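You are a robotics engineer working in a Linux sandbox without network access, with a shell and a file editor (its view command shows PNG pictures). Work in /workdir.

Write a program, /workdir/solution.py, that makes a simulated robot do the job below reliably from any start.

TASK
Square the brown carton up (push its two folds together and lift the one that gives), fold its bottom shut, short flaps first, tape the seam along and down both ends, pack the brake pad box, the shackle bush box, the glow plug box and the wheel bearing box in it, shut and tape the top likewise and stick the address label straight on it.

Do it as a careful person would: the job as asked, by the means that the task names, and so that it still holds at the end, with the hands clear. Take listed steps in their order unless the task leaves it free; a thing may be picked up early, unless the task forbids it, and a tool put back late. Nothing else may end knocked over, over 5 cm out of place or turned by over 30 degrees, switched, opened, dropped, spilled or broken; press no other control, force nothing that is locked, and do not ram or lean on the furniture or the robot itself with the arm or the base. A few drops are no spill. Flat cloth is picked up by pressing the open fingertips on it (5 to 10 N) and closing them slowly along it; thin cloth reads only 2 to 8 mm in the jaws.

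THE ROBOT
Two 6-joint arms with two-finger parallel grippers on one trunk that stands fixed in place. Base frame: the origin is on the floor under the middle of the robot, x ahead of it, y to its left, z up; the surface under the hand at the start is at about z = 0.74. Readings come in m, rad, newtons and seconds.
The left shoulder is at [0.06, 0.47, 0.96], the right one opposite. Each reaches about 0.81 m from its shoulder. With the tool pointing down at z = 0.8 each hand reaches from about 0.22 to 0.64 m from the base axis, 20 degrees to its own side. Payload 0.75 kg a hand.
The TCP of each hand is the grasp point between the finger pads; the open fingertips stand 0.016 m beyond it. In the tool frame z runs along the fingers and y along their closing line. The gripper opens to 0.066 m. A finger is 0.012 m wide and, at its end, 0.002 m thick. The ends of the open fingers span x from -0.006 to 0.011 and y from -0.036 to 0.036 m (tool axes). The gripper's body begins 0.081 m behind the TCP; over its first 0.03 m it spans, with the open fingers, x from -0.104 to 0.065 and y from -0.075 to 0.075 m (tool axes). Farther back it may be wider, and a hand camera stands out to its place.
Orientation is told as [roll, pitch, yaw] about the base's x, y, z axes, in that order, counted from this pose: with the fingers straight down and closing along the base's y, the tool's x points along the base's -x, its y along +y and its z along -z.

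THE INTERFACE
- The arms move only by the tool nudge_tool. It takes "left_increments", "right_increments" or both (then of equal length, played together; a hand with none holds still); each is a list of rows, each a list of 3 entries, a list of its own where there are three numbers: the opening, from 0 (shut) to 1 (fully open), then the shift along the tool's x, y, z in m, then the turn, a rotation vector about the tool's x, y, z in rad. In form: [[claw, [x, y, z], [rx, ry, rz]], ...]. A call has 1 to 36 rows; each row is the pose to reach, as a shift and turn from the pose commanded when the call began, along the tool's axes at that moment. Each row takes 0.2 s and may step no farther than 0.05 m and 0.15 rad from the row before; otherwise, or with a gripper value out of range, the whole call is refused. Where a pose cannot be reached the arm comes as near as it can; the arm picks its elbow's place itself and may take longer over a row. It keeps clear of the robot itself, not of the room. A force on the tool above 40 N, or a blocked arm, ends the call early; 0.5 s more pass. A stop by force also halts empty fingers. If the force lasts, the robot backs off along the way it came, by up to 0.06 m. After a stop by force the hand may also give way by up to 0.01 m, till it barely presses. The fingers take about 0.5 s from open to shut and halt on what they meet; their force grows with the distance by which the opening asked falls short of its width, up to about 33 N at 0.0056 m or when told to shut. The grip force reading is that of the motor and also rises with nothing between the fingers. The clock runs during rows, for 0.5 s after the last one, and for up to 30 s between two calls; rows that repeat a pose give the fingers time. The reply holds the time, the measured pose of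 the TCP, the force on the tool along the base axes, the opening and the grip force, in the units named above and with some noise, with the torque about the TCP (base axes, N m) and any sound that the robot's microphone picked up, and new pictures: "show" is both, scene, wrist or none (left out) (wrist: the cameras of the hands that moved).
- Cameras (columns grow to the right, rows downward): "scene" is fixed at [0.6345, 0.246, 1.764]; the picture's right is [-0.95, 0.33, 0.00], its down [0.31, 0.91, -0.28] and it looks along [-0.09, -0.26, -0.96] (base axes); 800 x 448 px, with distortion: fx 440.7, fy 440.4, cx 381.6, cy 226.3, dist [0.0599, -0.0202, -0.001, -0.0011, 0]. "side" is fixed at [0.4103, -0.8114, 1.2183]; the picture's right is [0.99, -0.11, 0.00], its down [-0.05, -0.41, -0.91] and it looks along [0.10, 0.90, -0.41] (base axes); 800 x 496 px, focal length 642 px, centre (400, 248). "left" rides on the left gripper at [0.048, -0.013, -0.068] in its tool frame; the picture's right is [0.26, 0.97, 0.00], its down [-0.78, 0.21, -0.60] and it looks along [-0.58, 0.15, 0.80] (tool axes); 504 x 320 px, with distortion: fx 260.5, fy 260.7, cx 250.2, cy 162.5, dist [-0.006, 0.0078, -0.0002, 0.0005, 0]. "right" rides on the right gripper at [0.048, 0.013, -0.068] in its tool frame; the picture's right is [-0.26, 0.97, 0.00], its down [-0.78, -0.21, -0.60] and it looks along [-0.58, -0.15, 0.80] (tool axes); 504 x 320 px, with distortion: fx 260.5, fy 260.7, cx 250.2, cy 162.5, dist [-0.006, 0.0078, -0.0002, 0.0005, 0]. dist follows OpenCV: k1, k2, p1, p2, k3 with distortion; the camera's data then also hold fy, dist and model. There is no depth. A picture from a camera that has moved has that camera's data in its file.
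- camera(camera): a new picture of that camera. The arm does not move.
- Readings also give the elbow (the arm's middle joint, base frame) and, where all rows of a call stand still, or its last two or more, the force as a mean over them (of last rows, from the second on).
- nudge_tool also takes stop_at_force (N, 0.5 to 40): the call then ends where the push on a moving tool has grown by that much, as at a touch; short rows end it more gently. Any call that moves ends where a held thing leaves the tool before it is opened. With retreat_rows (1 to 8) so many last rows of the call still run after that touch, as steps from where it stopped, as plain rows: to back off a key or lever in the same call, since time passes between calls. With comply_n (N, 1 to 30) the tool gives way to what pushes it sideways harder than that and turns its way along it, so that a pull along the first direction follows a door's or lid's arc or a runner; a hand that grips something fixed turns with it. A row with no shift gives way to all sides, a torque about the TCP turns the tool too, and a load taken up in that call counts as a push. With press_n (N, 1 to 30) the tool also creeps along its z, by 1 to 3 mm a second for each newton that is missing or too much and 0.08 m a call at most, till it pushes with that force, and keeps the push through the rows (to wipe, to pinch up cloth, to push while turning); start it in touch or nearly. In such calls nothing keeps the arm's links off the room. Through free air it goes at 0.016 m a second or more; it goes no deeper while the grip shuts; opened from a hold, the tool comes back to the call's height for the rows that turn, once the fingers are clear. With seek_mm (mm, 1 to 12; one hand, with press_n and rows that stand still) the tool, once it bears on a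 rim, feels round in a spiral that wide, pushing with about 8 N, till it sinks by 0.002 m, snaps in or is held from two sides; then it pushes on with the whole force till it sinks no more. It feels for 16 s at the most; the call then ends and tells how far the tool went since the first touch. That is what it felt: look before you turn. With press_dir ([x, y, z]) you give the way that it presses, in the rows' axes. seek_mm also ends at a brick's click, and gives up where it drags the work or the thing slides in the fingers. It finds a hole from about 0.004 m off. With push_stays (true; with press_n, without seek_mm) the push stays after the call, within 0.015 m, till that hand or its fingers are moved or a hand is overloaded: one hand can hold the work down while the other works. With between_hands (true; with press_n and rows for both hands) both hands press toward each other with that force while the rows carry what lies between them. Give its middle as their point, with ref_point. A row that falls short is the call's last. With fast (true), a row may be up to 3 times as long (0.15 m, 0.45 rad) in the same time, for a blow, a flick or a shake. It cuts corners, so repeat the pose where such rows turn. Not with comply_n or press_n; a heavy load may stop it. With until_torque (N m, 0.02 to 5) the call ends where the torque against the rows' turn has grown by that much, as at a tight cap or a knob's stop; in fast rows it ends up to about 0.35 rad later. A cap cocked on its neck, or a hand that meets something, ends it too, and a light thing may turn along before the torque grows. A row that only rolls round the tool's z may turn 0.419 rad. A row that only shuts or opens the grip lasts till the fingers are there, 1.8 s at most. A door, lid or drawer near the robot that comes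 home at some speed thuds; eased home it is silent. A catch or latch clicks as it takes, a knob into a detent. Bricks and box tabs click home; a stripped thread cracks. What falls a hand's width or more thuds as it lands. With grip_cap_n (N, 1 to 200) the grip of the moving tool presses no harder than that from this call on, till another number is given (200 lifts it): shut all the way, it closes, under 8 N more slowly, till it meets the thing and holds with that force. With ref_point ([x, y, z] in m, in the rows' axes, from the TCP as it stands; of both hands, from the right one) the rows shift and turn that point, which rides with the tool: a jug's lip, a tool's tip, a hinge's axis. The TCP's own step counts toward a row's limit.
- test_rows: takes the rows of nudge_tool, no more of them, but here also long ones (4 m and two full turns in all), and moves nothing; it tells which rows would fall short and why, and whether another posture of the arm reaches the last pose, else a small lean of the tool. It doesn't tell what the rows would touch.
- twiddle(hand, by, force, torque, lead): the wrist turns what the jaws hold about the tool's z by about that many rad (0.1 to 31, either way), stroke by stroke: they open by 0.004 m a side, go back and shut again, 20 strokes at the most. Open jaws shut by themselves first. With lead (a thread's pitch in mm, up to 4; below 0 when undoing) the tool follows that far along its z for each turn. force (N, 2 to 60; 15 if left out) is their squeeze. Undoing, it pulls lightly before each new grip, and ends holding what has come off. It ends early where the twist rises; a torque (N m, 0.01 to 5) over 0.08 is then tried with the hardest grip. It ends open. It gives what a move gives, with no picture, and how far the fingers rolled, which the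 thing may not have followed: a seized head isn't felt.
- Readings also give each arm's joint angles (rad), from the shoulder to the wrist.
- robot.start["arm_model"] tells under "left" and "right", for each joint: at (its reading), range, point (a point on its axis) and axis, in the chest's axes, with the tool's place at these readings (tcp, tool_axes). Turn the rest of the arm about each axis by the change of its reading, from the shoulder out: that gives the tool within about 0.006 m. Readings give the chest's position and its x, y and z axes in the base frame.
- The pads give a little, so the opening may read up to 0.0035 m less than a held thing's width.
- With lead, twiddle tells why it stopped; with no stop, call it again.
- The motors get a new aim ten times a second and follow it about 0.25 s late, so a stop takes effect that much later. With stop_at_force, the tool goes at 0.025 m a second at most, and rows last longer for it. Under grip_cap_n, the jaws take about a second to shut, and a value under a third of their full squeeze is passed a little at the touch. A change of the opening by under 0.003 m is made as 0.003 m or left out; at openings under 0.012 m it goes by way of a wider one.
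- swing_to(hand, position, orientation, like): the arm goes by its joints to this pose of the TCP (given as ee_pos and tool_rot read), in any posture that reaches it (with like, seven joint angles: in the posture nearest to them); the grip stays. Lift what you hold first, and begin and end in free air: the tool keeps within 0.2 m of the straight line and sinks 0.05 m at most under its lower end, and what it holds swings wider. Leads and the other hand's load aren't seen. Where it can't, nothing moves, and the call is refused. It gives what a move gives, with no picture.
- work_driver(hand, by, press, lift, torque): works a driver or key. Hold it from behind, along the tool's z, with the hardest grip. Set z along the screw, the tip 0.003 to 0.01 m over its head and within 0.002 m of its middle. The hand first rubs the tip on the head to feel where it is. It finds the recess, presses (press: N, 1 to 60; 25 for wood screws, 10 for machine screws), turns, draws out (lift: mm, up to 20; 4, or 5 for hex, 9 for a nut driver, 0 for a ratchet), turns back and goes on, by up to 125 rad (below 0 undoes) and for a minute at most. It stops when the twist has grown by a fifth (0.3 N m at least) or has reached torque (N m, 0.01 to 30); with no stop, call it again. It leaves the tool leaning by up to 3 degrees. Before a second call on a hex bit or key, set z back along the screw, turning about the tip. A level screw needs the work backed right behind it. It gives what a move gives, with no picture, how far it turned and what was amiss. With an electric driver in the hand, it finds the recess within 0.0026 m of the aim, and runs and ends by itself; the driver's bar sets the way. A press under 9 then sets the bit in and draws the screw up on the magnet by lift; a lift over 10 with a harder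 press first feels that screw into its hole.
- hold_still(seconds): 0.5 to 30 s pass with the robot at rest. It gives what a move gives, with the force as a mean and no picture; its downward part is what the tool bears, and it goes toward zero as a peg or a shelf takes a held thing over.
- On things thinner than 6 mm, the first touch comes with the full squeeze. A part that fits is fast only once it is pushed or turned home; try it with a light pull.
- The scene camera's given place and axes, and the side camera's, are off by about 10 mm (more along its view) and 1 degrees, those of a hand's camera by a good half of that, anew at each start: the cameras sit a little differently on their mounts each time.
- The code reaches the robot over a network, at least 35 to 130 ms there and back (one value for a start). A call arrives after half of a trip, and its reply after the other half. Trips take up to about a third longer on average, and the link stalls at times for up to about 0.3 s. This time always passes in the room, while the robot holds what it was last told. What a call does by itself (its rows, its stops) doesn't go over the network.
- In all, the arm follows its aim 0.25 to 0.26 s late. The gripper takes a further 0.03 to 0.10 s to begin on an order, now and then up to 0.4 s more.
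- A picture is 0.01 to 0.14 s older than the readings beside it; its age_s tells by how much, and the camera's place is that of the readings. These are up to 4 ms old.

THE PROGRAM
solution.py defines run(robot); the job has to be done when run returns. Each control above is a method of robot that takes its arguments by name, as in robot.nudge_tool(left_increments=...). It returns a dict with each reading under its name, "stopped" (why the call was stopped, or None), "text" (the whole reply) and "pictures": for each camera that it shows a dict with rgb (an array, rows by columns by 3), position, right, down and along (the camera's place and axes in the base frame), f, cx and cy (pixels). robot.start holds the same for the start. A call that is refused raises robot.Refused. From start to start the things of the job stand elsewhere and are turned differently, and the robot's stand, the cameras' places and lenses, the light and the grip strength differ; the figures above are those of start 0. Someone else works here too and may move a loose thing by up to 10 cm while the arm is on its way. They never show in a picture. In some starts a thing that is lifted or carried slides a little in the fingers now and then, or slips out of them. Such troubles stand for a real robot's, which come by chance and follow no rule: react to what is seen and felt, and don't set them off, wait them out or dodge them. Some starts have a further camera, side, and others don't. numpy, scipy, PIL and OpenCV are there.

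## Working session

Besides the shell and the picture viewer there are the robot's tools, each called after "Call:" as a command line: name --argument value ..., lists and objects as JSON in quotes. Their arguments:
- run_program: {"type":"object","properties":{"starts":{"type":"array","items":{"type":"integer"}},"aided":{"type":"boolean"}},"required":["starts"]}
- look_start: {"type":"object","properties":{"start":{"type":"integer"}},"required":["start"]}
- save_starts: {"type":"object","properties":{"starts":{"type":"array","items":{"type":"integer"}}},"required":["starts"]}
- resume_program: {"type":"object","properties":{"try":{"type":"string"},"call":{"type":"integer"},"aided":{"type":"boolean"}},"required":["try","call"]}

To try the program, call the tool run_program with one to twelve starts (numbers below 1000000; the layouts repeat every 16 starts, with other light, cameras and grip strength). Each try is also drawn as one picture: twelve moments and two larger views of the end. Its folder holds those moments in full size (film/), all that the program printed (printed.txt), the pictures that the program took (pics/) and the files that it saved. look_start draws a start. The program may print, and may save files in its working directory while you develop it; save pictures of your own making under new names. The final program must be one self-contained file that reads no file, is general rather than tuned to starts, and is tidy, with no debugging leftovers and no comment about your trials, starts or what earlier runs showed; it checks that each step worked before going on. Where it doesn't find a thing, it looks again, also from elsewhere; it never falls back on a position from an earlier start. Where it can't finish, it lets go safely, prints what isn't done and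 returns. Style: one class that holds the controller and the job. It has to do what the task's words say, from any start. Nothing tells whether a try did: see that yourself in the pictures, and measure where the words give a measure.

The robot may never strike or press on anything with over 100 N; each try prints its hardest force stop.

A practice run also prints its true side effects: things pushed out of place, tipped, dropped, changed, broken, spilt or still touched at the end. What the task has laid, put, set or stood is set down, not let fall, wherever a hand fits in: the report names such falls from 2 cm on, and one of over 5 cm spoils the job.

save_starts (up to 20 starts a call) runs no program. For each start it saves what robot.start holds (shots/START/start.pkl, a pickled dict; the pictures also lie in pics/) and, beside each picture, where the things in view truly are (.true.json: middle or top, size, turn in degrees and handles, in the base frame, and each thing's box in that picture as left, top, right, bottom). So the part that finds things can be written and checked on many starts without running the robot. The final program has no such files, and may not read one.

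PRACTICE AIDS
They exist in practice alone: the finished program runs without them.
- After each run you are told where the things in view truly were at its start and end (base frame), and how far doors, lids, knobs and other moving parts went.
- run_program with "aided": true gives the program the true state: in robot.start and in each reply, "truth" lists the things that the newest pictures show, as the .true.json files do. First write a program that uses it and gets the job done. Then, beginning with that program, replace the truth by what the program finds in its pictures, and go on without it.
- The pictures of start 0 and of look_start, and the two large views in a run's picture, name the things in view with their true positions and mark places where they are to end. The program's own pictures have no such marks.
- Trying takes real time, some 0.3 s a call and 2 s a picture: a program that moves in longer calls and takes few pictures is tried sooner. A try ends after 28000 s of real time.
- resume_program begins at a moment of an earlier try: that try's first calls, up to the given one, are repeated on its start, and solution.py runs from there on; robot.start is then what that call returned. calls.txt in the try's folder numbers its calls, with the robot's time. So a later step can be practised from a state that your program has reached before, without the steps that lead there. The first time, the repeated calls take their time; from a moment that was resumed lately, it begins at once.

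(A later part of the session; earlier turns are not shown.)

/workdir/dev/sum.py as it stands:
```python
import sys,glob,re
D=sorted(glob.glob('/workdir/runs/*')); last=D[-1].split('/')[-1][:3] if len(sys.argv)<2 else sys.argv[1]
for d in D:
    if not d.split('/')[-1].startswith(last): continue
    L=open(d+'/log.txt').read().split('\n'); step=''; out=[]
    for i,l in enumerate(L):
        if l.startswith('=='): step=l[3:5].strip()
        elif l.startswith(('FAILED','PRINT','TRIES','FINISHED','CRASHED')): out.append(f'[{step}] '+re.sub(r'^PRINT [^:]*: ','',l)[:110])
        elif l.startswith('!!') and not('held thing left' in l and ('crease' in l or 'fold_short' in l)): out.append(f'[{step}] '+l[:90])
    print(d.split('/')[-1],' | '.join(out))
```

Call:
run_program --starts '[87,83,84,85,88,89,90,91]' --aided true

```text
start 87: the program ran to its end; ended at 396 s after 201 calls; force stops 0; side effects: none; picture: runs/127_start87/film.png
truly, at the start (base frame, m): brown carton middle [0.496, -0.006, 0.742], turned -101.0 degrees; brake pad box middle [0.371, 0.172, 0.759], turned -77.0 degrees; brown carton inside top [0.453, 0.002, 0.818], turned -101.0 degrees; shackle bush box middle [0.588, 0.324, 0.76], turned -97.0 degrees; glow plug box middle [0.359, 0.32, 0.752], turned 81.0 degrees; wheel bearing box middle [0.529, 0.172, 0.751], turned -86.0 degrees; address label middle [0.44, 0.314, 0.815], turned -88.0 degrees; brown carton front bottom flap middle [0.409, 0.01, 0.742], turned to 0.0 degrees (shut 90.0, open 0.0); brown carton left bottom flap middle [0.419, 0.044, 0.748], turned to 0.0 degrees (shut 90.0, open 0.0); brown carton back bottom flap middle [0.381, -0.137, 0.751], turned to 0.0 degrees (shut 90.0, open 0.0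); brown carton right bottom flap middle [0.379, -0.172, 0.744], turned to -0.0 degrees (shut 90.0, open 0.0); brown carton left wall middle [0.503, 0.028, 0.748], turned to 2.0 degrees (shut 90.0, open 0.0); label feeder middle [0.466, 0.315, 0.777], turned -88.0 degrees; brown carton back wall middle [0.469, -0.154, 0.751], turned to 178.0 degrees (shut 90.0, open 0.0); brown carton left top flap middle [0.586, 0.013, 0.748], turned to 0.0 degrees (shut 90.0, open 0.0); brown carton front top flap middle [0.584, -0.023, 0.742], turned to 0.0 degrees (shut 90.0, open 0.0)
truly, at the end (base frame, m): brown carton middle [0.46, -0.176, 0.742], turned -95.0 degrees; brake pad box middle [0.37, 0.181, 0.759], turned -74.0 degrees; shackle bush box middle [0.588, 0.324, 0.76], turned -97.0 degrees; glow plug box middle [0.359, 0.32, 0.752], turned 81.0 degrees; wheel bearing box middle [0.529, 0.172, 0.751], turned -86.0 degrees; address label middle [0.44, 0.314, 0.815], turned -88.0 degrees; brown carton right bottom flap middle [0.365, -0.277, 0.819], turned to -0.0 degrees (shut 90.0, open 0.0); brown carton back bottom flap middle [0.372, -0.164, 0.895], turned to 0.0 degrees (shut 90.0, open 0.0); brown carton right wall middle [0.45, -0.285, 0.819], turned to 91.4 degrees (shut 90.0, open 0.0); brown carton back wall middle [0.461, -0.172, 0.895], turned to 88.6 degrees (shut 90.0, open 0.0); brown carton right top flap middle [0.534, -0.293, 0.819], turned to -0.0 degrees (shut 90.0, open 0.0); brown carton left bottom flap middle [0.386, -0.055, 0.819], turned to 0.0 degrees (shut 90.0, open 0.0); brown carton back top flap middle [0.549, -0.18, 0.895], turned to 0.0 degrees (shut 90.0, open 0.0); seventeen millimetre socket middle [0.367, -0.479, 0.76], turned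 -90.0 degrees; brown carton left wall middle [0.471, -0.062, 0.819], turned to 91.4 degrees (shut 90.0, open 0.0); fifteen millimetre socket middle [0.367, -0.535, 0.76], turned -90.0 degrees
truly, parts that move: brown carton front bottom flap turns from 90 (shut) to 0 (open) degrees: 0 at the start, 0 to 0.1 on the way, 0.1 at the end; brown carton left bottom flap turns from 90 (shut) to 0 (open) degrees: 0 at the start, 0 to 0 on the way, 0 at the end; brown carton back bottom flap turns from 90 (shut) to 0 (open) degrees: 0 at the start, 0 to 0 on the way, 0 at the end; brown carton right bottom flap turns from 90 (shut) to 0 (open) degrees: -0 at the start, -0 to -0 on the way, -0 at the end; brown carton left wall turns from 90 (shut) to 0 (open) degrees: 2 at the start, 2 to 135 on the way, 91.4 at the end; brown carton back wall turns from 90 (shut) to 0 (open) degrees: 178 at the start, 45 to 178 on the way, 88.6 at the end; brown carton left top flap turns from 90 (shut) to 0 (open) degrees: 0 at the start, 0 to 0 on the way, 0 at the end; brown carton front top flap turns from 90 (shut) to 0 (open) degrees: 0 at the start, 0 to 0.1 on the way, 0.1 at the end

start 83: the program ran to its end; ended at 1067 s after 512 calls; force stops 0; side effects: none; picture: runs/127_start83/film.png
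truly, at the start (base frame, m): brown carton middle [0.374, -0.037, 0.742], turned -79.0 degrees; brake pad box middle [0.333, 0.178, 0.759], turned -92.0 degrees; brown carton inside top [0.33, -0.045, 0.818], turned -79.0 degrees; shackle bush box middle [0.56, 0.306, 0.76], turned 6.0 degrees; glow plug box middle [0.422, 0.184, 0.752], turned -77.0 degrees; wheel bearing box middle [0.589, 0.129, 0.751], turned -116.0 degrees; address label middle [0.334, 0.323, 0.815], turned -87.0 degrees; label feeder middle [0.36, 0.324, 0.777], turned -87.0 degrees; brown carton left bottom flap middle [0.284, -0.019, 0.748], turned to 0.0 degrees (shut 90.0, open 0.0); brown carton front bottom flap middle [0.287, -0.054, 0.742], turned to 0.0 degrees (shut 90.0, open 0.0); brown carton left wall middle [0.367, -0.002, 0.748], turned to 2.0 degrees (shut 90.0, open 0.0); brown carton back bottom flap middle [0.316, -0.201, 0.751], turned to 0.0 degrees (shut 90.0, open 0.0); brown carton left top flap middle [0.45, 0.015, 0.748], turned to 0.0 degrees (shut 90.0, open 0.0); brown carton back wall middle [0.403, -0.184, 0.751], turned to 178.0 degrees (shut 90.0, open 0.0); brown carton front top flap middle [0.461, -0.019, 0.742], turned to 0.0 degrees (shut 90.0, open 0.0); brown carton right bottom flap middle [0.327, -0.235, 0.744], turned to -0.0 degrees (shut 90.0, open 0.0)
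truly, at the end (base frame, m): brown carton middle [0.387, -0.203, 0.792], turned 163.0 degrees; address label middle [0.419, -0.094, 0.845], turned -106.0 degrees; brown carton back top flap middle [0.426, -0.094, 0.843], turned to 90.3 degrees (shut 90.0, open 0.0); brown carton front top flap middle [0.398, -0.166, 0.843], turned to 90.2 degrees (shut 90.0, open 0.0); red tape gun middle [0.458, -0.386, 0.769], turned -2.0 degrees; brown carton right top flap middle [0.341, -0.111, 0.839], turned to 90.0 degrees (shut 90.0, open 0.0); seventeen millimetre socket middle [0.317, -0.479, 0.76], turned -90.0 degrees; brown carton back wall middle [0.437, -0.058, 0.792], turned to 87.6 degrees (shut 90.0, open 0.0); fifteen millimetre socket middle [0.317, -0.535, 0.76], turned -90.0 degrees; label feeder middle [0.36, 0.324, 0.777], turned -87.0 degrees; brown carton left top flap middle [0.483, -0.15, 0.839], turned to 90.1 degrees (shut 90.0, open 0.0); brown carton right wall middle [0.305, -0.098, 0.792], turned to 92.4 degrees (shut 90.0, open 0.0); nineteen millimetre socket middle [0.317, -0.591, 0.761], turned -90.0 degrees; brown carton left wall middle [0.519, -0.162, 0.792], turned to 92.4 degrees (shut 90.0, open 0.0); thirteen millimetre socket middle [0.317, -0.647, 0.759], turned -90.0 degrees; call-out tray middle [0.502, -0.627, 0.76], turned -90.0 degrees
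truly, parts that move: brown carton left bottom flap turns from 90 (shut) to 0 (open) degrees: 0 at the start, 0 to 158.5 on the way, 89.7 at the end; brown carton front bottom flap turns from 90 (shut) to 0 (open) degrees: 0 at the start, 0 to 90.3 on the way, 90 at the end; brown carton left wall turns from 90 (shut) to 0 (open) degrees: 2 at the start, 2 to 135 on the way, 92.4 at the end; brown carton back bottom flap turns from 90 (shut) to 0 (open) degrees: 0 at the start, -2.5 to 90.3 on the way, 90 at the end; brown carton left top flap turns from 90 (shut) to 0 (open) degrees: 0 at the start, -0.7 to 166.1 on the way, 90.1 at the end; brown carton back wall turns from 90 (shut) to 0 (open) degrees: 178 at the start, 45 to 178 on the way, 87.6 at the end; brown carton front top flap turns from 90 (shut) to 0 (open) degrees: 0 at the start, -102 to 90.3 on the way, 90.2 at the end; brown carton right bottom flap turns from 90 (shut) to 0 (open) degrees: -0 at the start, -0 to 164.2 on the way, 89.7 at the end

start 84: the program ran to its end; ended at 285 s after 175 calls; force stops 0; side effects: none; picture: runs/127_start84/film.png
truly, at the start (base frame, m): brown carton middle [0.402, -0.183, 0.742], turned -82.0 degrees; brake pad box middle [0.326, 0.013, 0.759], turned -175.0 degrees; brown carton inside top [0.358, -0.189, 0.818], turned -82.0 degrees; shackle bush box middle [0.609, -0.052, 0.76], turned -112.0 degrees; glow plug box middle [0.492, 0.014, 0.752], turned -80.0 degrees; wheel bearing box middle [0.518, 0.124, 0.751], turned -15.0 degrees; address label middle [0.339, 0.163, 0.815], turned -92.0 degrees; brown carton left bottom flap middle [0.313, -0.16, 0.748], turned to 0.0 degrees (shut 90.0, open 0.0); brown carton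 left wall middle [0.397, -0.148, 0.748], turned to 2.0 degrees (shut 90.0, open 0.0); brown carton front bottom flap middle [0.314, -0.196, 0.742], turned to 0.0 degrees (shut 90.0, open 0.0); brown carton back bottom flap middle [0.336, -0.344, 0.751], turned to 0.0 degrees (shut 90.0, open 0.0); brown carton back wall middle [0.423, -0.331, 0.751], turned to 178.0 degrees (shut 90.0, open 0.0); label feeder middle [0.365, 0.162, 0.777], turned -92.0 degrees; brown carton left top flap middle [0.481, -0.136, 0.748], turned to 0.0 degrees (shut 90.0, open 0.0); brown carton front top flap middle [0.49, -0.171, 0.742], turned to 0.0 degrees (shut 90.0, open 0.0); brown carton right bottom flap middle [0.344, -0.378, 0.744], turned to -0.0 degrees (shut 90.0, open 0.0)
truly, at the end (base frame, m): brown carton middle [0.455, -0.215, 0.742], turned -99.0 degrees; brake pad box middle [0.326, 0.013, 0.759], turned -175.0 degrees; shackle bush box middle [0.609, -0.052, 0.76], turned -112.0 degrees; glow plug box middle [0.496, 0.011, 0.752], turned -78.0 degrees; wheel bearing box middle [0.518, 0.124, 0.751], turned -15.0 degrees; address label middle [0.339, 0.163, 0.815], turned -92.0 degrees; brown carton back bottom flap middle [0.368, -0.198, 0.895], turned to 0.0 degrees (shut 90.0, open 0.0); brown carton back wall middle [0.456, -0.212, 0.895], turned to 88.7 degrees (shut 90.0, open 0.0); brown carton right bottom flap middle [0.355, -0.311, 0.819], turned to -0.0 degrees (shut 90.0, open 0.0); brown carton right wall middle [0.438, -0.324, 0.819], turned to 91.3 degrees (shut 90.0, open 0.0); brown carton back top flap middle [0.544, -0.225, 0.895], turned to 0.0 degrees (shut 90.0, open 0.0); brown carton right top flap middle [0.522, -0.337, 0.819], turned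 to -0.0 degrees (shut 90.0, open 0.0); label feeder middle [0.365, 0.162, 0.777], turned -92.0 degrees; brown carton left bottom flap middle [0.389, -0.09, 0.819], turned to 0.0 degrees (shut 90.0, open 0.0); red tape gun middle [0.459, -0.531, 0.769], turned 2.0 degrees; brown carton left wall middle [0.473, -0.103, 0.819], turned to 91.3 degrees (shut 90.0, open 0.0)
truly, parts that move: brown carton left bottom flap turns from 90 (shut) to 0 (open) degrees: 0 at the start, 0 to 0 on the way, 0 at the end; brown carton left wall turns from 90 (shut) to 0 (open) degrees: 2 at the start, 2 to 135 on the way, 91.3 at the end; brown carton front bottom flap turns from 90 (shut) to 0 (open) degrees: 0 at the start, 0 to 1.2 on the way, 1.2 at the end; brown carton back bottom flap turns from 90 (shut) to 0 (open) degrees: 0 at the start, 0 to 0 on the way, 0 at the end; brown carton back wall turns from 90 (shut) to 0 (open) degrees: 178 at the start, 45 to 178 on the way, 88.7 at the end; brown carton left top flap turns from 90 (shut) to 0 (open) degrees: 0 at the start, -0.1 to 0 on the way, -0.1 at the end; brown carton front top flap turns from 90 (shut) to 0 (open) degrees: 0 at the start, 0 to 0 on the way, 0 at the end; brown carton right bottom flap turns from 90 (shut) to 0 (open) degrees: -0 at the start, -0 to -0 on the way, -0 at the end

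start 85: the program ran to its end; ended at 1265 s after 630 calls; force stops 0; side effects: none; picture: runs/127_start85/film.png
truly, at the start (base frame, m): brown carton middle [0.382, -0.092, 0.742], turned -74.0 degrees; brake pad box middle [0.365, 0.124, 0.759], turned 99.0 degrees; brown carton inside top [0.339, -0.104, 0.818], turned -74.0 degrees; shackle bush box middle [0.538, 0.132, 0.76], turned -28.0 degrees; glow plug box middle [0.633, 0.224, 0.752], turned -169.0 degrees; wheel bearing box middle [0.31, 0.248, 0.751], turned -165.0 degrees; address label middle [0.43, 0.26, 0.815], turned -78.0 degrees; brown carton left bottom flap middle [0.291, -0.081, 0.748], turned to 0.0 degrees (shut 90.0, open 0.0); brown carton front bottom flap middle [0.296, -0.116, 0.742], turned to 0.0 degrees (shut 90.0, open 0.0); brown carton left wall middle [0.372, -0.058, 0.748], turned to 2.0 degrees (shut 90.0, open 0.0); brown carton back bottom flap middle [0.337, -0.26, 0.751], turned to 0.0 degrees (shut 90.0, open 0.0); brown carton back wall middle [0.422, -0.236, 0.751], turned to 178.0 degrees (shut 90.0, open 0.0); brown carton left top flap middle [0.454, -0.035, 0.748], turned to 0.0 degrees (shut 90.0, open 0.0); brown carton right bottom flap middle [0.35, -0.293, 0.744], turned to -0.0 degrees (shut 90.0, open 0.0); brown carton front top flap middle [0.467, -0.068, 0.742], turned to 0.0 degrees (shut 90.0, open 0.0); brown carton right wall middle [0.432, -0.27, 0.744], turned to 2.0 degrees (shut 90.0, open 0.0)
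truly, at the end (base frame, m): brown carton middle [0.545, -0.283, 0.792], turned -148.0 degrees; glow plug box middle [0.504, -0.221, 0.796], turned 125.0 degrees; wheel bearing box middle [0.502, -0.224, 0.819], turned -147.0 degrees; address label middle [0.43, 0.26, 0.815], turned -78.0 degrees; brown carton right top flap middle [0.438, -0.258, 0.84], turned to 88.7 degrees (shut 90.0, open 0.0); brown carton front top flap middle [0.533, -0.265, 0.874], turned to 35.6 degrees (shut 90.0, open 0.0); brown carton back top flap middle [0.472, -0.181, 0.869], turned to 48.0 degrees (shut 90.0, open 0.0); brown carton right wall middle [0.406, -0.28, 0.792], turned to 87.4 degrees (shut 90.0, open 0.0); red tape gun middle [0.465, -0.438, 0.769], turned -7.0 degrees; label feeder middle [0.455, 0.266, 0.777], turned -78.0 degrees; seventeen millimetre socket middle [0.317, -0.529, 0.76], turned -90.0 degrees; fifteen millimetre socket middle [0.317, -0.585, 0.76], turned -90.0 degrees; brown carton left top flap middle [0.564, -0.182, 0.84], turned to 88.5 degrees (shut 90.0, open 0.0); brown carton back wall middle [0.457, -0.157, 0.792], turned to 92.6 degrees (shut 90.0, open 0.0); nineteen millimetre socket middle [0.317, -0.641, 0.761], turned -90.0 degrees
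truly, parts that move: brown carton left bottom flap turns from 90 (shut) to 0 (open) degrees: 0 at the start, 0 to 163.7 on the way, 89.7 at the end; brown carton front bottom flap turns from 90 (shut) to 0 (open) degrees: 0 at the start, 0 to 90.3 on the way, 90 at the end; brown carton left wall turns from 90 (shut) to 0 (open) degrees: 2 at the start, 2 to 135 on the way, 87.4 at the end; brown carton back bottom flap turns from 90 (shut) to 0 (open) degrees: 0 at the start, -1.5 to 90.3 on the way, 90 at the end; brown carton back wall turns from 90 (shut) to 0 (open) degrees: 178 at the start, 45 to 178 on the way, 92.6 at the end; brown carton left top flap turns from 90 (shut) to 0 (open) degrees: 0 at the start, 0 to 164.7 on the way, 88.5 at the end; brown carton right bottom flap turns from 90 (shut) to 0 (open) degrees: -0 at the start, -0 to 163.2 on the way, 89.7 at the end; brown carton front top flap turns from 90 (shut) to 0 (open) degrees: 0 at the start, -104 to 90.3 on the way, 35.6 at the end

start 88: the program ran to its end; ended at 1281 s after 578 calls; force stops 0; side effects: none; picture: runs/127_start88/film.png
truly, at the start (base frame, m): brown carton middle [0.371, -0.074, 0.742], turned -71.0 degrees; brake pad box middle [0.615, 0.171, 0.759], turned 21.0 degrees; brown carton inside top [0.329, -0.089, 0.818], turned -71.0 degrees; shackle bush box middle [0.407, 0.132, 0.76], turned 67.0 degrees; glow plug box middle [0.31, 0.138, 0.752], turned -104.0 degrees; wheel bearing box middle [0.501, 0.084, 0.751], turned -86.0 degrees; address label middle [0.409, 0.285, 0.815], turned -90.0 degrees; brown carton left bottom flap middle [0.279, -0.069, 0.748], turned to 0.0 degrees (shut 90.0, open 0.0); brown carton front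 bottom flap middle [0.287, -0.103, 0.742], turned to 0.0 degrees (shut 90.0, open 0.0); brown carton left wall middle [0.359, -0.041, 0.748], turned to 2.0 degrees (shut 90.0, open 0.0); label feeder middle [0.435, 0.285, 0.777], turned -90.0 degrees; brown carton left top flap middle [0.44, -0.013, 0.748], turned to 0.0 degrees (shut 90.0, open 0.0); brown carton back bottom flap middle [0.336, -0.245, 0.751], turned to 0.0 degrees (shut 90.0, open 0.0); brown carton front top flap middle [0.455, -0.045, 0.742], turned to 0.0 degrees (shut 90.0, open 0.0); brown carton back wall middle [0.42, -0.216, 0.751], turned to 178.0 degrees (shut 90.0, open 0.0); brown carton back top flap middle [0.504, -0.187, 0.751], turned to 0.0 degrees (shut 90.0, open 0.0)
truly, at the end (base frame, m): brown carton middle [0.375, -0.22, 0.792], turned 164.0 degrees; address label middle [0.403, -0.112, 0.847], turned -106.0 degrees; brown carton front top flap middle [0.386, -0.183, 0.845], turned to 87.1 degrees (shut 90.0, open 0.0); brown carton back top flap middle [0.402, -0.107, 0.844], turned to 88.1 degrees (shut 90.0, open 0.0); red tape gun middle [0.454, -0.425, 0.769], turned 7.0 degrees; label feeder middle [0.435, 0.285, 0.777], turned -90.0 degrees; brown carton left top flap middle [0.465, -0.167, 0.839], turned to 90.0 degrees (shut 90.0, open 0.0); brown carton right top flap middle [0.324, -0.123, 0.839], turned to 89.6 degrees (shut 90.0, open 0.0); seventeen millimetre socket middle [0.317, -0.529, 0.76], turned -90.0 degrees; brown carton back wall middle [0.413, -0.071, 0.792], turned to 92.2 degrees (shut 90.0, open 0.0); fifteen millimetre socket middle [0.317, -0.585, 0.76], turned -90.0 degrees; brown carton right wall middle [0.287, -0.114, 0.792], turned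 to 87.8 degrees (shut 90.0, open 0.0); brown carton left wall middle [0.502, -0.176, 0.792], turned to 87.8 degrees (shut 90.0, open 0.0); nineteen millimetre socket middle [0.317, -0.641, 0.761], turned -90.0 degrees
truly, parts that move: brown carton left bottom flap turns from 90 (shut) to 0 (open) degrees: 0 at the start, 0 to 158.4 on the way, 89.7 at the end; brown carton front bottom flap turns from 90 (shut) to 0 (open) degrees: 0 at the start, 0 to 90.3 on the way, 90 at the end; brown carton left wall turns from 90 (shut) to 0 (open) degrees: 2 at the start, 2 to 135 on the way, 87.8 at the end; brown carton left top flap turns from 90 (shut) to 0 (open) degrees: 0 at the start, -1.5 to 160 on the way, 90 at the end; brown carton back bottom flap turns from 90 (shut) to 0 (open) degrees: 0 at the start, -1.5 to 90.3 on the way, 90 at the end; brown carton front top flap turns from 90 (shut) to 0 (open) degrees: 0 at the start, -103.8 to 89.4 on the way, 87.1 at the end; brown carton back wall turns from 90 (shut) to 0 (open) degrees: 178 at the start, 45 to 178 on the way, 92.2 at the end; brown carton back top flap turns from 90 (shut) to 0 (open) degrees: 0 at the start, -103.9 to 90.3 on the way, 88.1 at the end

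start 89: the program ran to its end; ended at 1055 s after 499 calls; force stops 0; side effects: none; picture: runs/127_start89/film.png
truly, at the start (base frame, m): brown carton middle [0.392, -0.118, 0.742], turned -92.0 degrees; brake pad box middle [0.341, 0.061, 0.759], turned 0.0 degrees; brown carton inside top [0.348, -0.117, 0.818], turned -92.0 degrees; shackle bush box middle [0.467, 0.051, 0.76], turned 166.0 degrees; glow plug box middle [0.479, 0.233, 0.752], turned 91.0 degrees; wheel bearing box middle [0.565, 0.058, 0.751], turned -85.0 degrees; address label middle [0.334, 0.188, 0.815], turned -89.0 degrees; label feeder middle [0.36, 0.188, 0.777], turned -89.0 degrees; brown carton front bottom flap middle [0.304, -0.116, 0.742], turned to 0.0 degrees (shut 90.0, open 0.0); brown carton back bottom flap middle [0.299, -0.266, 0.751], turned to 0.0 degrees (shut 90.0, open 0.0); brown carton left bottom flap middle [0.308, -0.081, 0.748], turned to 0.0 degrees (shut 90.0, open 0.0); brown carton back wall middle [0.388, -0.268, 0.751], turned to 178.0 degrees (shut 90.0, open 0.0); brown carton left wall middle [0.393, -0.083, 0.748], turned to 2.0 degrees (shut 90.0, open 0.0); brown carton right bottom flap middle [0.302, -0.301, 0.744], turned to -0.0 degrees (shut 90.0, open 0.0); brown carton right wall middle [0.387, -0.303, 0.744], turned to 2.0 degrees (shut 90.0, open 0.0); brown carton left top flap middle [0.478, -0.086, 0.748], turned to 0.0 degrees (shut 90.0, open 0.0)
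truly, at the end (base frame, m): brown carton middle [0.38, -0.205, 0.792], turned 163.0 degrees; address label middle [0.41, -0.098, 0.845], turned -106.0 degrees; label feeder middle [0.36, 0.188, 0.777], turned -89.0 degrees; brown carton back top flap middle [0.414, -0.095, 0.843], turned to 90.3 degrees (shut 90.0, open 0.0); brown carton front top flap middle [0.392, -0.169, 0.843], turned to 90.1 degrees (shut 90.0, open 0.0); red tape gun middle [0.456, -0.476, 0.769], turned 5.0 degrees; brown carton right top flap middle [0.333, -0.11, 0.839], turned to 90.0 degrees (shut 90.0, open 0.0); brown carton back wall middle [0.426, -0.058, 0.792], turned to 90.1 degrees (shut 90.0, open 0.0); brown carton left top flap middle [0.473, -0.153, 0.839], turned to 90.0 degrees (shut 90.0, open 0.0); seventeen millimetre socket middle [0.317, -0.579, 0.76], turned -90.0 degrees; brown carton right wall middle [0.296, -0.098, 0.792], turned to 89.9 degrees (shut 90.0, open 0.0); brown carton left wall middle [0.51, -0.165, 0.792], turned to 89.9 degrees (shut 90.0, open 0.0); fifteen millimetre socket middle [0.317, -0.635, 0.76], turned -90.0 degrees; brown carton front bottom flap middle [0.392, -0.169, 0.742], turned to 90.0 degrees (shut 90.0, open 0.0)
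truly, parts that move: brown carton front bottom flap turns from 90 (shut) to 0 (open) degrees: 0 at the start, 0 to 90.3 on the way, 90 at the end; brown carton back bottom flap turns from 90 (shut) to 0 (open) degrees: 0 at the start, -2.5 to 90.3 on the way, 90 at the end; brown carton left bottom flap turns from 90 (shut) to 0 (open) degrees: 0 at the start, 0 to 155.8 on the way, 89.7 at the end; brown carton back wall turns from 90 (shut) to 0 (open) degrees: 178 at the start, 45 to 178 on the way, 90.1 at the end; brown carton left wall turns from 90 (shut) to 0 (open) degrees: 2 at the start, 2 to 135 on the way, 89.9 at the end; brown carton right bottom flap turns from 90 (shut) to 0 (open) degrees: -0 at the start, -0 to 160.4 on the way, 89.7 at the end; brown carton right wall turns from 90 (shut) to 0 (open) degrees: 2 at the start, 2 to 135 on the way, 89.9 at the end; brown carton left top flap turns from 90 (shut) to 0 (open) degrees: 0 at the start, 0 to 158.6 on the way, 90 at the end

start 90: the program ran to its end; ended at 1318 s after 620 calls; force stops 0; side effects: none; picture: runs/127_start90/film.png
truly, at the start (base frame, m): brown carton middle [0.44, -0.091, 0.742], turned -68.0 degrees; brake pad box middle [0.333, 0.115, 0.759], turned 71.0 degrees; brown carton inside top [0.398, -0.107, 0.818], turned -68.0 degrees; shackle bush box middle [0.611, 0.13, 0.76], turned -37.0 degrees; glow plug box middle [0.433, 0.106, 0.752], turned -90.0 degrees; wheel bearing box middle [0.635, 0.244, 0.751], turned 97.0 degrees; address label middle [0.404, 0.259, 0.815], turned -97.0 degrees; brown carton front bottom flap middle [0.357, -0.124, 0.742], turned to 0.0 degrees (shut 90.0, open 0.0); brown carton left bottom flap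 middle [0.348, -0.09, 0.748], turned to 0.0 degrees (shut 90.0, open 0.0); brown carton left wall middle [0.427, -0.058, 0.748], turned to 2.0 degrees (shut 90.0, open 0.0); brown carton back bottom flap middle [0.413, -0.263, 0.751], turned to 0.0 degrees (shut 90.0, open 0.0); brown carton back wall middle [0.496, -0.23, 0.751], turned to 178.0 degrees (shut 90.0, open 0.0); brown carton right bottom flap middle [0.43, -0.294, 0.744], turned to -0.0 degrees (shut 90.0, open 0.0); label feeder middle [0.43, 0.256, 0.777], turned -97.0 degrees; brown carton left top flap middle [0.505, -0.026, 0.748], turned to 0.0 degrees (shut 90.0, open 0.0); brown carton front top flap middle [0.522, -0.057, 0.742], turned to 0.0 degrees (shut 90.0, open 0.0)
truly, at the end (base frame, m): brown carton middle [0.325, -0.126, 0.792], turned -166.0 degrees; brake pad box middle [0.28, -0.054, 0.765], turned 105.0 degrees; brown carton inside top [0.307, -0.052, 0.748], turned -166.0 degrees; shackle bush box middle [0.332, -0.046, 0.766], turned -75.0 degrees; glow plug box middle [0.261, -0.04, 0.797], turned 80.0 degrees; address label middle [0.404, 0.259, 0.815], turned -97.0 degrees; brown carton back top flap middle [0.291, -0.006, 0.869], turned to 47.9 degrees (shut 90.0, open 0.0); brown carton left top flap middle [0.376, -0.036, 0.841], turned to 87.1 degrees (shut 90.0, open 0.0); brown carton front top flap middle [0.322, -0.114, 0.879], turned to 19.6 degrees (shut 90.0, open 0.0); brown carton back wall middle [0.284, 0.022, 0.792], turned to 92.0 degrees (shut 90.0, open 0.0); red tape gun middle [0.451, -0.426, 0.769], turned 10.0 degrees; label feeder middle [0.43, 0.256, 0.777], turned -97.0 degrees; brown carton left wall middle [0.413, -0.026, 0.792], turned to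 88.0 degrees (shut 90.0, open 0.0); brown carton right top flap middle [0.233, -0.068, 0.84], turned to 88.4 degrees (shut 90.0, open 0.0); seventeen millimetre socket middle [0.317, -0.529, 0.76], turned -90.0 degrees; fifteen millimetre socket middle [0.317, -0.585, 0.76], turned -90.0 degrees
truly, parts that move: brown carton front bottom flap turns from 90 (shut) to 0 (open) degrees: 0 at the start, 0 to 90.3 on the way, 90 at the end; brown carton left bottom flap turns from 90 (shut) to 0 (open) degrees: 0 at the start, 0 to 164 on the way, 89.7 at the end; brown carton left wall turns from 90 (shut) to 0 (open) degrees: 2 at the start, 2 to 135 on the way, 88 at the end; brown carton back bottom flap turns from 90 (shut) to 0 (open) degrees: 0 at the start, -1.8 to 90.3 on the way, 90 at the end; brown carton back wall turns from 90 (shut) to 0 (open) degrees: 178 at the start, 45 to 178 on the way, 92 at the end; brown carton right bottom flap turns from 90 (shut) to 0 (open) degrees: -0 at the start, -0 to 164.3 on the way, 89.7 at the end; brown carton left top flap turns from 90 (shut) to 0 (open) degrees: 0 at the start, -1.3 to 163.9 on the way, 87.1 at the end; brown carton front top flap turns from 90 (shut) to 0 (open) degrees: 0 at the start, -103.6 to 87 on the way, 19.6 at the end

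start 91: the program ran to its end; ended at 1166 s after 538 calls; force stops 0; side effects: none; picture: runs/127_start91/film.png
truly, at the start (base frame, m): brown carton middle [0.42, -0.2, 0.742], turned -121.0 degrees; brake pad box middle [0.254, 0.094, 0.759], turned 94.0 degrees; brown carton inside top [0.382, -0.177, 0.818], turned -121.0 degrees; shackle bush box middle [0.588, 0.167, 0.76], turned 123.0 degrees; glow plug box middle [0.345, 0.042, 0.752], turned 115.0 degrees; wheel bearing box middle [0.454, -0.005, 0.751], turned -84.0 degrees; address label middle [0.341, 0.179, 0.815], turned -85.0 degrees; brown carton back wall middle [0.344, -0.329, 0.751], turned to 178.0 degrees (shut 90.0, open 0.0); brown carton back top flap middle [0.421, -0.374, 0.751], turned to 0.0 degrees (shut 90.0, open 0.0); brown carton front top flap middle [0.497, -0.245, 0.742], turned to 0.0 degrees (shut 90.0, open 0.0); brown carton left wall middle [0.438, -0.17, 0.748], turned to 2.0 degrees (shut 90.0, open 0.0); brown carton left top flap middle [0.511, -0.213, 0.748], turned to 0.0 degrees (shut 90.0, open 0.0); label feeder middle [0.366, 0.181, 0.777], turned -85.0 degrees; brown carton back bottom flap middle [0.268, -0.284, 0.751], turned to 0.0 degrees (shut 90.0, open 0.0); brown carton front bottom flap middle [0.344, -0.155, 0.742], turned to 0.0 degrees (shut 90.0, open 0.0); brown carton left bottom flap middle [0.365, -0.126, 0.748], turned to 0.0 degrees (shut 90.0, open 0.0)
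truly, at the end (base frame, m): brown carton middle [0.371, -0.238, 0.792], turned 162.0 degrees; address label middle [0.403, -0.129, 0.847], turned -107.0 degrees; brown carton front top flap middle [0.383, -0.202, 0.845], turned to 87.1 degrees (shut 90.0, open 0.0); label feeder middle [0.366, 0.181, 0.777], turned -85.0 degrees; brown carton left top flap middle [0.463, -0.187, 0.839], turned to 89.6 degrees (shut 90.0, open 0.0); red tape gun middle [0.408, -0.526, 0.769], turned 2.0 degrees; brown carton back top flap middle [0.403, -0.127, 0.844], turned to 88.1 degrees (shut 90.0, open 0.0); brown carton right top flap middle [0.323, -0.141, 0.839], turned to 89.6 degrees (shut 90.0, open 0.0); brown carton back wall middle [0.415, -0.091, 0.792], turned to 91.3 degrees (shut 90.0, open 0.0); brown carton left wall middle [0.5, -0.198, 0.792], turned to 88.7 degrees (shut 90.0, open 0.0); brown carton right wall middle [0.287, -0.13, 0.792], turned to 88.7 degrees (shut 90.0, open 0.0); seventeen millimetre socket middle [0.267, -0.629, 0.76], turned -90.0 degrees
truly, parts that move: brown carton back wall turns from 90 (shut) to 0 (open) degrees: 178 at the start, 45 to 178 on the way, 91.3 at the end; brown carton back top flap turns from 90 (shut) to 0 (open) degrees: 0 at the start, -106.3 to 90.3 on the way, 88.1 at the end; brown carton front top flap turns from 90 (shut) to 0 (open) degrees: 0 at the start, -105.3 to 89.5 on the way, 87.1 at the end; brown carton left wall turns from 90 (shut) to 0 (open) degrees: 2 at the start, 2 to 135 on the way, 88.7 at the end; brown carton left top flap turns from 90 (shut) to 0 (open) degrees: 0 at the start, 0 to 154.8 on the way, 89.6 at the end; brown carton back bottom flap turns from 90 (shut) to 0 (open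) degrees: 0 at the start, -2.1 to 90.3 on the way, 90 at the end; brown carton front bottom flap turns from 90 (shut) to 0 (open) degrees: 0 at the start, 0 to 90.3 on the way, 90 at the end; brown carton left bottom flap turns from 90 (shut) to 0 (open) degrees: 0 at the start, 0 to 165.8 on the way, 89.7 at the end
```

```bash
cd /workdir; python3 dev/sum.py | cut -c1-1100
```

```text
127_start83 [12] !! 319 set_down stopped in row 6 (left hand): the held thing left the tool; the commanded  | [12] a move ended early: stopped in row 6 (left hand): the held thing left the tool; the commanded pose is now the  | [12] TRIES 2 | [18] FINISHED 511
127_start84 [2] !! 78 stand_up None right hand out of reach, approached as far as the arm can: row 5 (row  | [2] a move ended early: out of reach | [3] the left hand cannot go the way from [ 0.43 -0.04  1.03] | [3] the left hand cannot go the way from [ 0.43 -0.03  1.03] | [3] the left hand cannot go the way from [ 0.43 -0.03  1.03] | [3] the left hand cannot go the way from [ 0.43 -0.03  1.03] | [3] TRIES 4 | [3] FAILED fold the bottom's short flaps
127_start85 [10] the brake pad box is not in the jaws | [10] TRIES 2 | [17] the carton is not to be seen | [17] the carton is not to be seen | [17] the carton is not to be seen | [17] TRIES 4 | [17] FAILED tape the top
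127_start87 [2] !! 78 stand_up None right hand out of reach, approached as far as the arm can: row 5 (row  | [2] a move ended early: out of reach | [2] !! 110 stand_up None right hand out of reach, approached as far as the arm can: row 5 (row | [2] a move ended early: out of reach | [2] !! 142 stand_up None right hand out of reach, approached as far as the arm can: row 5 (row | [2] a move ended early: out of reach | [2] !! 174 stand_up None right hand out of reach, approached as far as the arm can: row 5 (row | [2] a move ended early: out of reach | [2] TRIES 4 | [2] FAILED stand the carton on its top
127_start88 [13] the wheel bearing box is not in the jaws | [13] TRIES 2 | [17] TRIES 2 | [18] FINISHED 577
127_start89 [18] FINISHED 498
127_start90 [17] !! 492 hold_flaps None left hand out of reach, approached as far as the arm can: row 10 (r | [17] a move ended early: out of reach | [17] !! 543 hold_flaps None left hand out of reach, approached as far as the arm can: row 10 (r | [17] a move ended early: out of reach | [17] !! 594 hold_flaps None left hand out of reach, approached as far as the arm can: row 10 (r | [17] a move ended early: out of reach | [17] TRIES 4 | [17] FAILED tape the top
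127_start91 [17] TRIES 2 | [18] FINISHED 537
```

```bash
cd /workdir; for t in 84 87; do grep -m1 -B3 "^!! 78" runs/127_start$t/log.txt | cut -c1-260; done; grep -h -A4 "^== 2" runs/12[67]*/log.txt | grep "stand_up r" | cut -c1-100; awk '/^== 2/{p=1} p' runs/127_start84/log.txt | grep "~" | head -12 | cut -c1-150
```

```text
   ~ find_lying lying_carton 3 [ 0.456 -0.214] -8 q0.93 err 0 1 0.6 shear 91/91
75 t160 stand_up r:[0.295,-0.208,0.959] e[0,-2,-1] F[1,2,2] o0.066
   ~ confirm lying_carton 2 [ 0.457 -0.214] -8 q0.78 err 1 1 0.5 shear 91/91
!! 78 stand_up None right hand out of reach, approached as far as the arm can: row 5 (row 5: the arm would meet the robot's body; short by 0.008 m and 0.0 rad)
   ~ find_lying lying_carton 3 [ 0.457 -0.175] -5 q0.90 err -3 0 -0.0 shear 93/91
75 t160 stand_up r:[0.296,-0.171,0.96] e[0,0,-1] F[0,1,2] o0.066
   ~ confirm lying_carton 2 [ 0.458 -0.177] -5 q0.79 err -2 -1 -0.1 shear 93/91
!! 78 stand_up None right hand out of reach, approached as far as the arm can: row 5 (row 5: the arm would meet the robot's body; short by 0.007 m and 0.0 rad)
78 t167 stand_up r:[0.297,-0.189,0.959] e[-1,-1,-2] F[0,1,2] o0.066
78 t165 stand_up r:[0.3,-0.198,0.96] e[0,-2,-1] F[1,0,3] o0.066
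78 t164 stand_up r:[0.297,-0.157,0.96] e[0,1,0] F[1,1,1] o0.066
78 t166 stand_up r:[0.293,-0.158,0.96] e[-1,-1,-1] F[0,1,2] o0.066
75 t159 stand_up r:[0.296,-0.199,0.96] e[0,0,-1] F[0,2,2] o0.066
75 t160 stand_up r:[0.295,-0.208,0.959] e[0,-2,-1] F[1,2,2] o0.066
75 t156 stand_up r:[0.305,-0.192,0.958] e[0,0,-3] F[1,1,2] o0.066
75 t160 stand_up r:[0.296,-0.171,0.96] e[0,0,-1] F[0,1,2] o0.066
75 t164 stand_up r:[0.293,-0.219,0.96] e[0,-1,-1] F[0,1,2] o0.066
75 t156 stand_up r:[0.296,-0.208,0.961] e[0,-1,0] F[0,1,2] o0.066
75 t158 stand_up r:[0.293,-0.175,0.959] e[-1,1,-1] F[1,1,2] o0.066
75 t159 stand_up r:[0.304,-0.233,0.959] e[0,-1,-1] F[0,1,1] o0.066
   ~ find_lying lying_carton 3 [ 0.467 -0.214] -7 q0.46 err 12 1 2.1 shear 2/91
   ~ find_lying lying_carton 3 [ 0.456 -0.214] -8 q0.93 err 0 1 0.6 shear 91/91
   ~ confirm lying_carton 2 [ 0.457 -0.214] -8 q0.78 err 1 1 0.5 shear 91/91
   ~ find_carton standing_carton 3 [ 0.407 -0.185] 82 q0.47 err -49 29 0.7 shear 98/91 flaps -12/? 20/0 19/? 61/-0
   ~ find_carton standing_carton 3 [ 0.404 -0.205] 83 q0.61 err -51 9 2.3 shear 88/91 flaps 55/? 9/0 94/? 1/-0
   ~ find_carton standing_carton 6 [ 0.404 -0.185] 84 q0.44 err -47 24 1.4 shear 98/91 flaps 20/? 111/0 95/? 102/-0
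   ~ find_carton standing_carton 6 [ 0.405 -0.205] 78 q0.75 err -47 4 -5.0 shear 94/91 flaps 86/? 9/0 -27/? 2/-0
   ~ find_carton standing_carton 3 [ 0.406 -0.204] 80 q0.62 err -50 9 -1.0 shear 91/91 flaps 95/? 10/0 54/? 0/-0
   ~ find_carton standing_carton 3 [ 0.406 -0.205] 80 q0.62 err -50 9 -1.0 shear 90/91 flaps 73/? 10/0 95/? 1/-0
   ~ find_carton standing_carton 6 [ 0.406 -0.205] 81 q0.81 err -45 4 -1.9 shear 90/91 flaps 87/? 10/0 43/? 1/-0
   ~ find_carton standing_carton 3 [ 0.404 -0.205] 82 q0.66 err -51 8 0.4 shear 90/91 flaps 95/? 10/0 95/? 2/-0
   ~ find_carton standing_carton 3 [ 0.404 -0.205] 82 q0.66 err -51 9 0.5 shear 89/91 flaps 94/? 10/0 95/? 2/-0
```

```bash
cd /workdir; for t in 85 90; do echo "#### $t"; awk '/^== 14/{p=1} p' runs/127_start$t/log.txt | grep -v "take_gun\|put_gun\|find_gun\|park\|SAVED\|fold_short\|drag\|confirm" | sed 's/ t[0-9]* / /; s/\([^0-9]\)0\./\1./g; s/standing_carton//; s/ o\.0[0-9][0-9]//g' | cut -c1-135 | head -36; done
```

```text
#### 85
== 14 bring the carton back
   ~ find_carton  3 [ .385 -.24 ] 0 q.86 err 2 -1 .9 shear 91/88 flaps -54/-54 1/-0 -53/-53 1/-0
   ~ find_carton  3 [ .386 -.139] -15 q.86 err 1 0 1.5 shear 90/88 flaps -54/-54 -0/-0 -53/-53 1/-0
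== 15 fold the top's short flaps
   ~ find_carton  3 [ .384 -.138] -14 q.84 err -1 1 2.5 shear 89/88 flaps -53/-54 -1/-0 1/-53 4/-0
   ~ find_carton  3 [ .385 -.139] -16 q.86 err 1 -1 .4 shear 91/88 flaps -52/-53 82/88 -54/-53 86/88
== 16 fold the top's long flaps
   ~ find_carton  3 [ .385 -.138] -16 q.87 err 1 -0 .6 shear 91/88 flaps -54/-53 81/88 -53/-53 86/88
424 fold_pair l:[.44,.051,.962] e[0,0,-1] F[1,-1,2] r:[.329,-.327,.962] e[-1,0,0] F[4,-1,-1]
428 fold_pair l:[.435,.033,.887] e[1,1,0] F[2,-1,3] r:[.333,-.308,.886] e[-2,-1,-1] F[2,-1,2]
429 fold_pair l:[.395,-.104,.858] e[0,-1,0] F[-4,4,8] r:[.374,-.173,.857] e[0,0,-1] F[-2,-2,7]
430 fold_pair l:[.408,-.057,.919] e[1,2,-2] F[9,-8,-1] r:[.36,-.219,.919] e[-2,-2,-2] F[3,2,-3]
   ~ find_carton  3 [ .386 -.147] -21 q.78 err 1 -1 .4 shear 92/88 flaps 40/39 85/88 40/39 -11/88
== 17 tape the top
   ~ find_carton  3 [ .386 -.147] -20 q.83 err 2 -1 1.2 shear 91/88 flaps 39/39 89/88 39/39 87/88
448 measure_gun r:[.369,-.386,1.144] e[1,0,-1] F[4,0,0]
449 measure_gun r:[.406,-.143,1.145] e[-1,2,-1] F[-4,-5,-8]
450 measure_gun l:[.47,.097,.968] e[2,2,-1] F[2,-1,1]
452 measure_gun l:[.211,.039,1.033] e[-1,0,-2] F[1,-6,0]
     roller [ .434 -.11   .941] along 33 left 52 up 84 lean 18 d 62.3 gx.y .015 hp [-.013  .003 -.026]
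   ~ measure_gun held_gun 2 [-.012 -.03 ] 59 q.63 roller [ .438 -.129  .942] d 58.9
455 measure_gun r:[.367,-.386,1.144] e[0,-1,-1] F[5,1,-1]
456 hold_flaps l:[.362,-.14,.944] e[-1,-2,-1] F[-4,13,-1]
457 hold_flaps l:[.36,-.141,.858] e[-3,-3,1] F[3,-10,23]
458 run_tape r:[.366,-.39,1.064] e[0,-1,0] F[0,0,-1]
459 run_tape r:[.565,-.204,1.004] e[-2,2,-1] F[-11,-3,-6]
460 run_tape r:[.546,-.204,1.001] e[-4,5,-4] F[18,1,-4]
461 run_tape r:[.508,-.19,1.07] e[-8,12,-2] F[10,4,-1]
462 run_tape r:[.449,-.169,1.068] e[-3,2,3] F[4,1,8]
463 run_tape r:[.422,-.157,1.068] e[-1,0,3] F[4,1,9]
464 hold_side l:[.343,-.13,.891] e[-1,0,-1] F[3,-11,-2]
465 hold_side l:[.382,-.034,.893] e[4,3,1] F[2,-7,-3]
467 hold_side l:[.418,-.058,.888] e[-1,-1,0] F[-9,7,2]
468 hold_side l:[.412,-.079,.857] e[1,-2,1] F[3,-3,20]
470 run_tape r:[.169,-.056,1.024] e[-3,0,-4] F[2,-5,2]
471 run_tape r:[.111,-.041,1.015] e[-2,0,0] F[3,-5,-4]
#### 90
== 14 bring the carton back
   ~ find_carton  3 [ .379 -.243] 0 q.87 err -2 0 -.1 shear 89/92 flaps -55/-53 -1/-1 -52/-53 1/-0
   ~ find_carton  3 [ .385 -.141] -15 q.84 err -3 0 .4 shear 87/92 flaps -54/-53 -2/-1 -53/-53 0/-0
== 15 fold the top's short flaps
   ~ find_carton  3 [ .386 -.142] -16 q.84 err -2 -1 -.2 shear 88/92 flaps -53/-53 -0/-1 -52/-53 2/-0
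   ~ find_carton  3 [ .39  -.143] -14 q.87 err -2 -0 .5 shear 87/92 flaps -53/-53 84/87 -54/-53 85/88
== 16 fold the top's long flaps
   ~ find_carton  3 [ .39  -.142] -15 q.88 err -2 0 .2 shear 88/92 flaps -55/-53 84/87 -52/-53 86/88
393 fold_pair l:[.44,.048,.96] e[-1,0,-3] F[-1,0,1] r:[.339,-.332,.962] e[0,0,-1] F[3,1,0]
397 fold_pair l:[.435,.029,.886] e[0,1,-2] F[1,-1,3] r:[.343,-.314,.886] e[-2,-1,-1] F[0,0,2]
398 fold_pair l:[.397,-.108,.857] e[-2,-1,-1] F[-5,6,7] r:[.383,-.175,.861] e[3,2,3] F[0,0,8]
399 fold_pair l:[.411,-.062,.919] e[0,0,-2] F[8,-8,-1] r:[.368,-.222,.92] e[-1,0,-1] F[4,2,-3]
   ~ find_carton  3 [ .407 -.136] -16 q.83 err -1 -1 .4 shear 88/92 flaps 32/33 87/88 41/40 86/88
== 17 tape the top
   ~ find_carton  3 [ .406 -.136] -16 q.84 err -2 -1 .8 shear 88/92 flaps 33/33 86/88 42/40 86/88
419 measure_gun r:[.405,-.376,1.144] e[1,-1,-2] F[5,1,-2]
420 measure_gun r:[.426,-.132,1.145] e[-1,1,0] F[-4,-5,-7]
421 measure_gun l:[.469,.095,.967] e[1,0,-2] F[1,-2,1]
423 measure_gun l:[.212,.038,1.032] e[0,0,-2] F[0,-6,0]
     roller [ .442 -.148  .942] along 36 left -2 up 85 lean 14 d 50.1 gx.y .017 hp [-.014 -.001 -.031]
   ~ measure_gun held_gun 2 [-.014 -.034] 51 q.54 roller [ .443 -.146  .944] d 51.0
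426 measure_gun r:[.405,-.376,1.143] e[1,0,-2] F[6,0,0]
427 hold_flaps l:[.383,-.129,.944] e[0,-1,-1] F[-2,8,0]
428 hold_flaps l:[.39,-.12,.859] e[7,8,3] F[-5,10,28]
429 run_tape r:[.406,-.374,1.06] e[0,0,-1] F[0,0,-2]
430 run_tape r:[.591,-.177,1.001] e[-2,2,0] F[-10,-4,-7]
431 run_tape r:[.569,-.174,.999] e[-6,8,-3] F[16,2,-2] heard: rip
432 run_tape r:[.537,-.17,1.067] e[-5,8,-2] F[12,3,-2] heard: rip
433 run_tape r:[.486,-.165,1.054] e[10,-14,-8] F[12,-2,0]
434 run_tape r:[.47,-.164,1.052] e[25,-25,-9] F[20,1,-2]
435 hold_side l:[.364,-.12,.889] e[1,2,-3] F[4,-8,-2]
436 hold_side l:[.393,-.026,.891] e[2,-1,-1] F[3,-7,-3]
438 hold_side l:[.432,-.044,.886] e[0,0,-2] F[-7,6,1]
439 hold_side l:[.427,-.064,.856] e[0,1,0] F[1,5,24]
441 run_tape r:[.184,-.058,1.01] e[-6,-3,-16] F[0,-5,-4]
442 run_tape r:[.13,-.045,1.014] e[-1,1,1] F[2,-4,-4]
```

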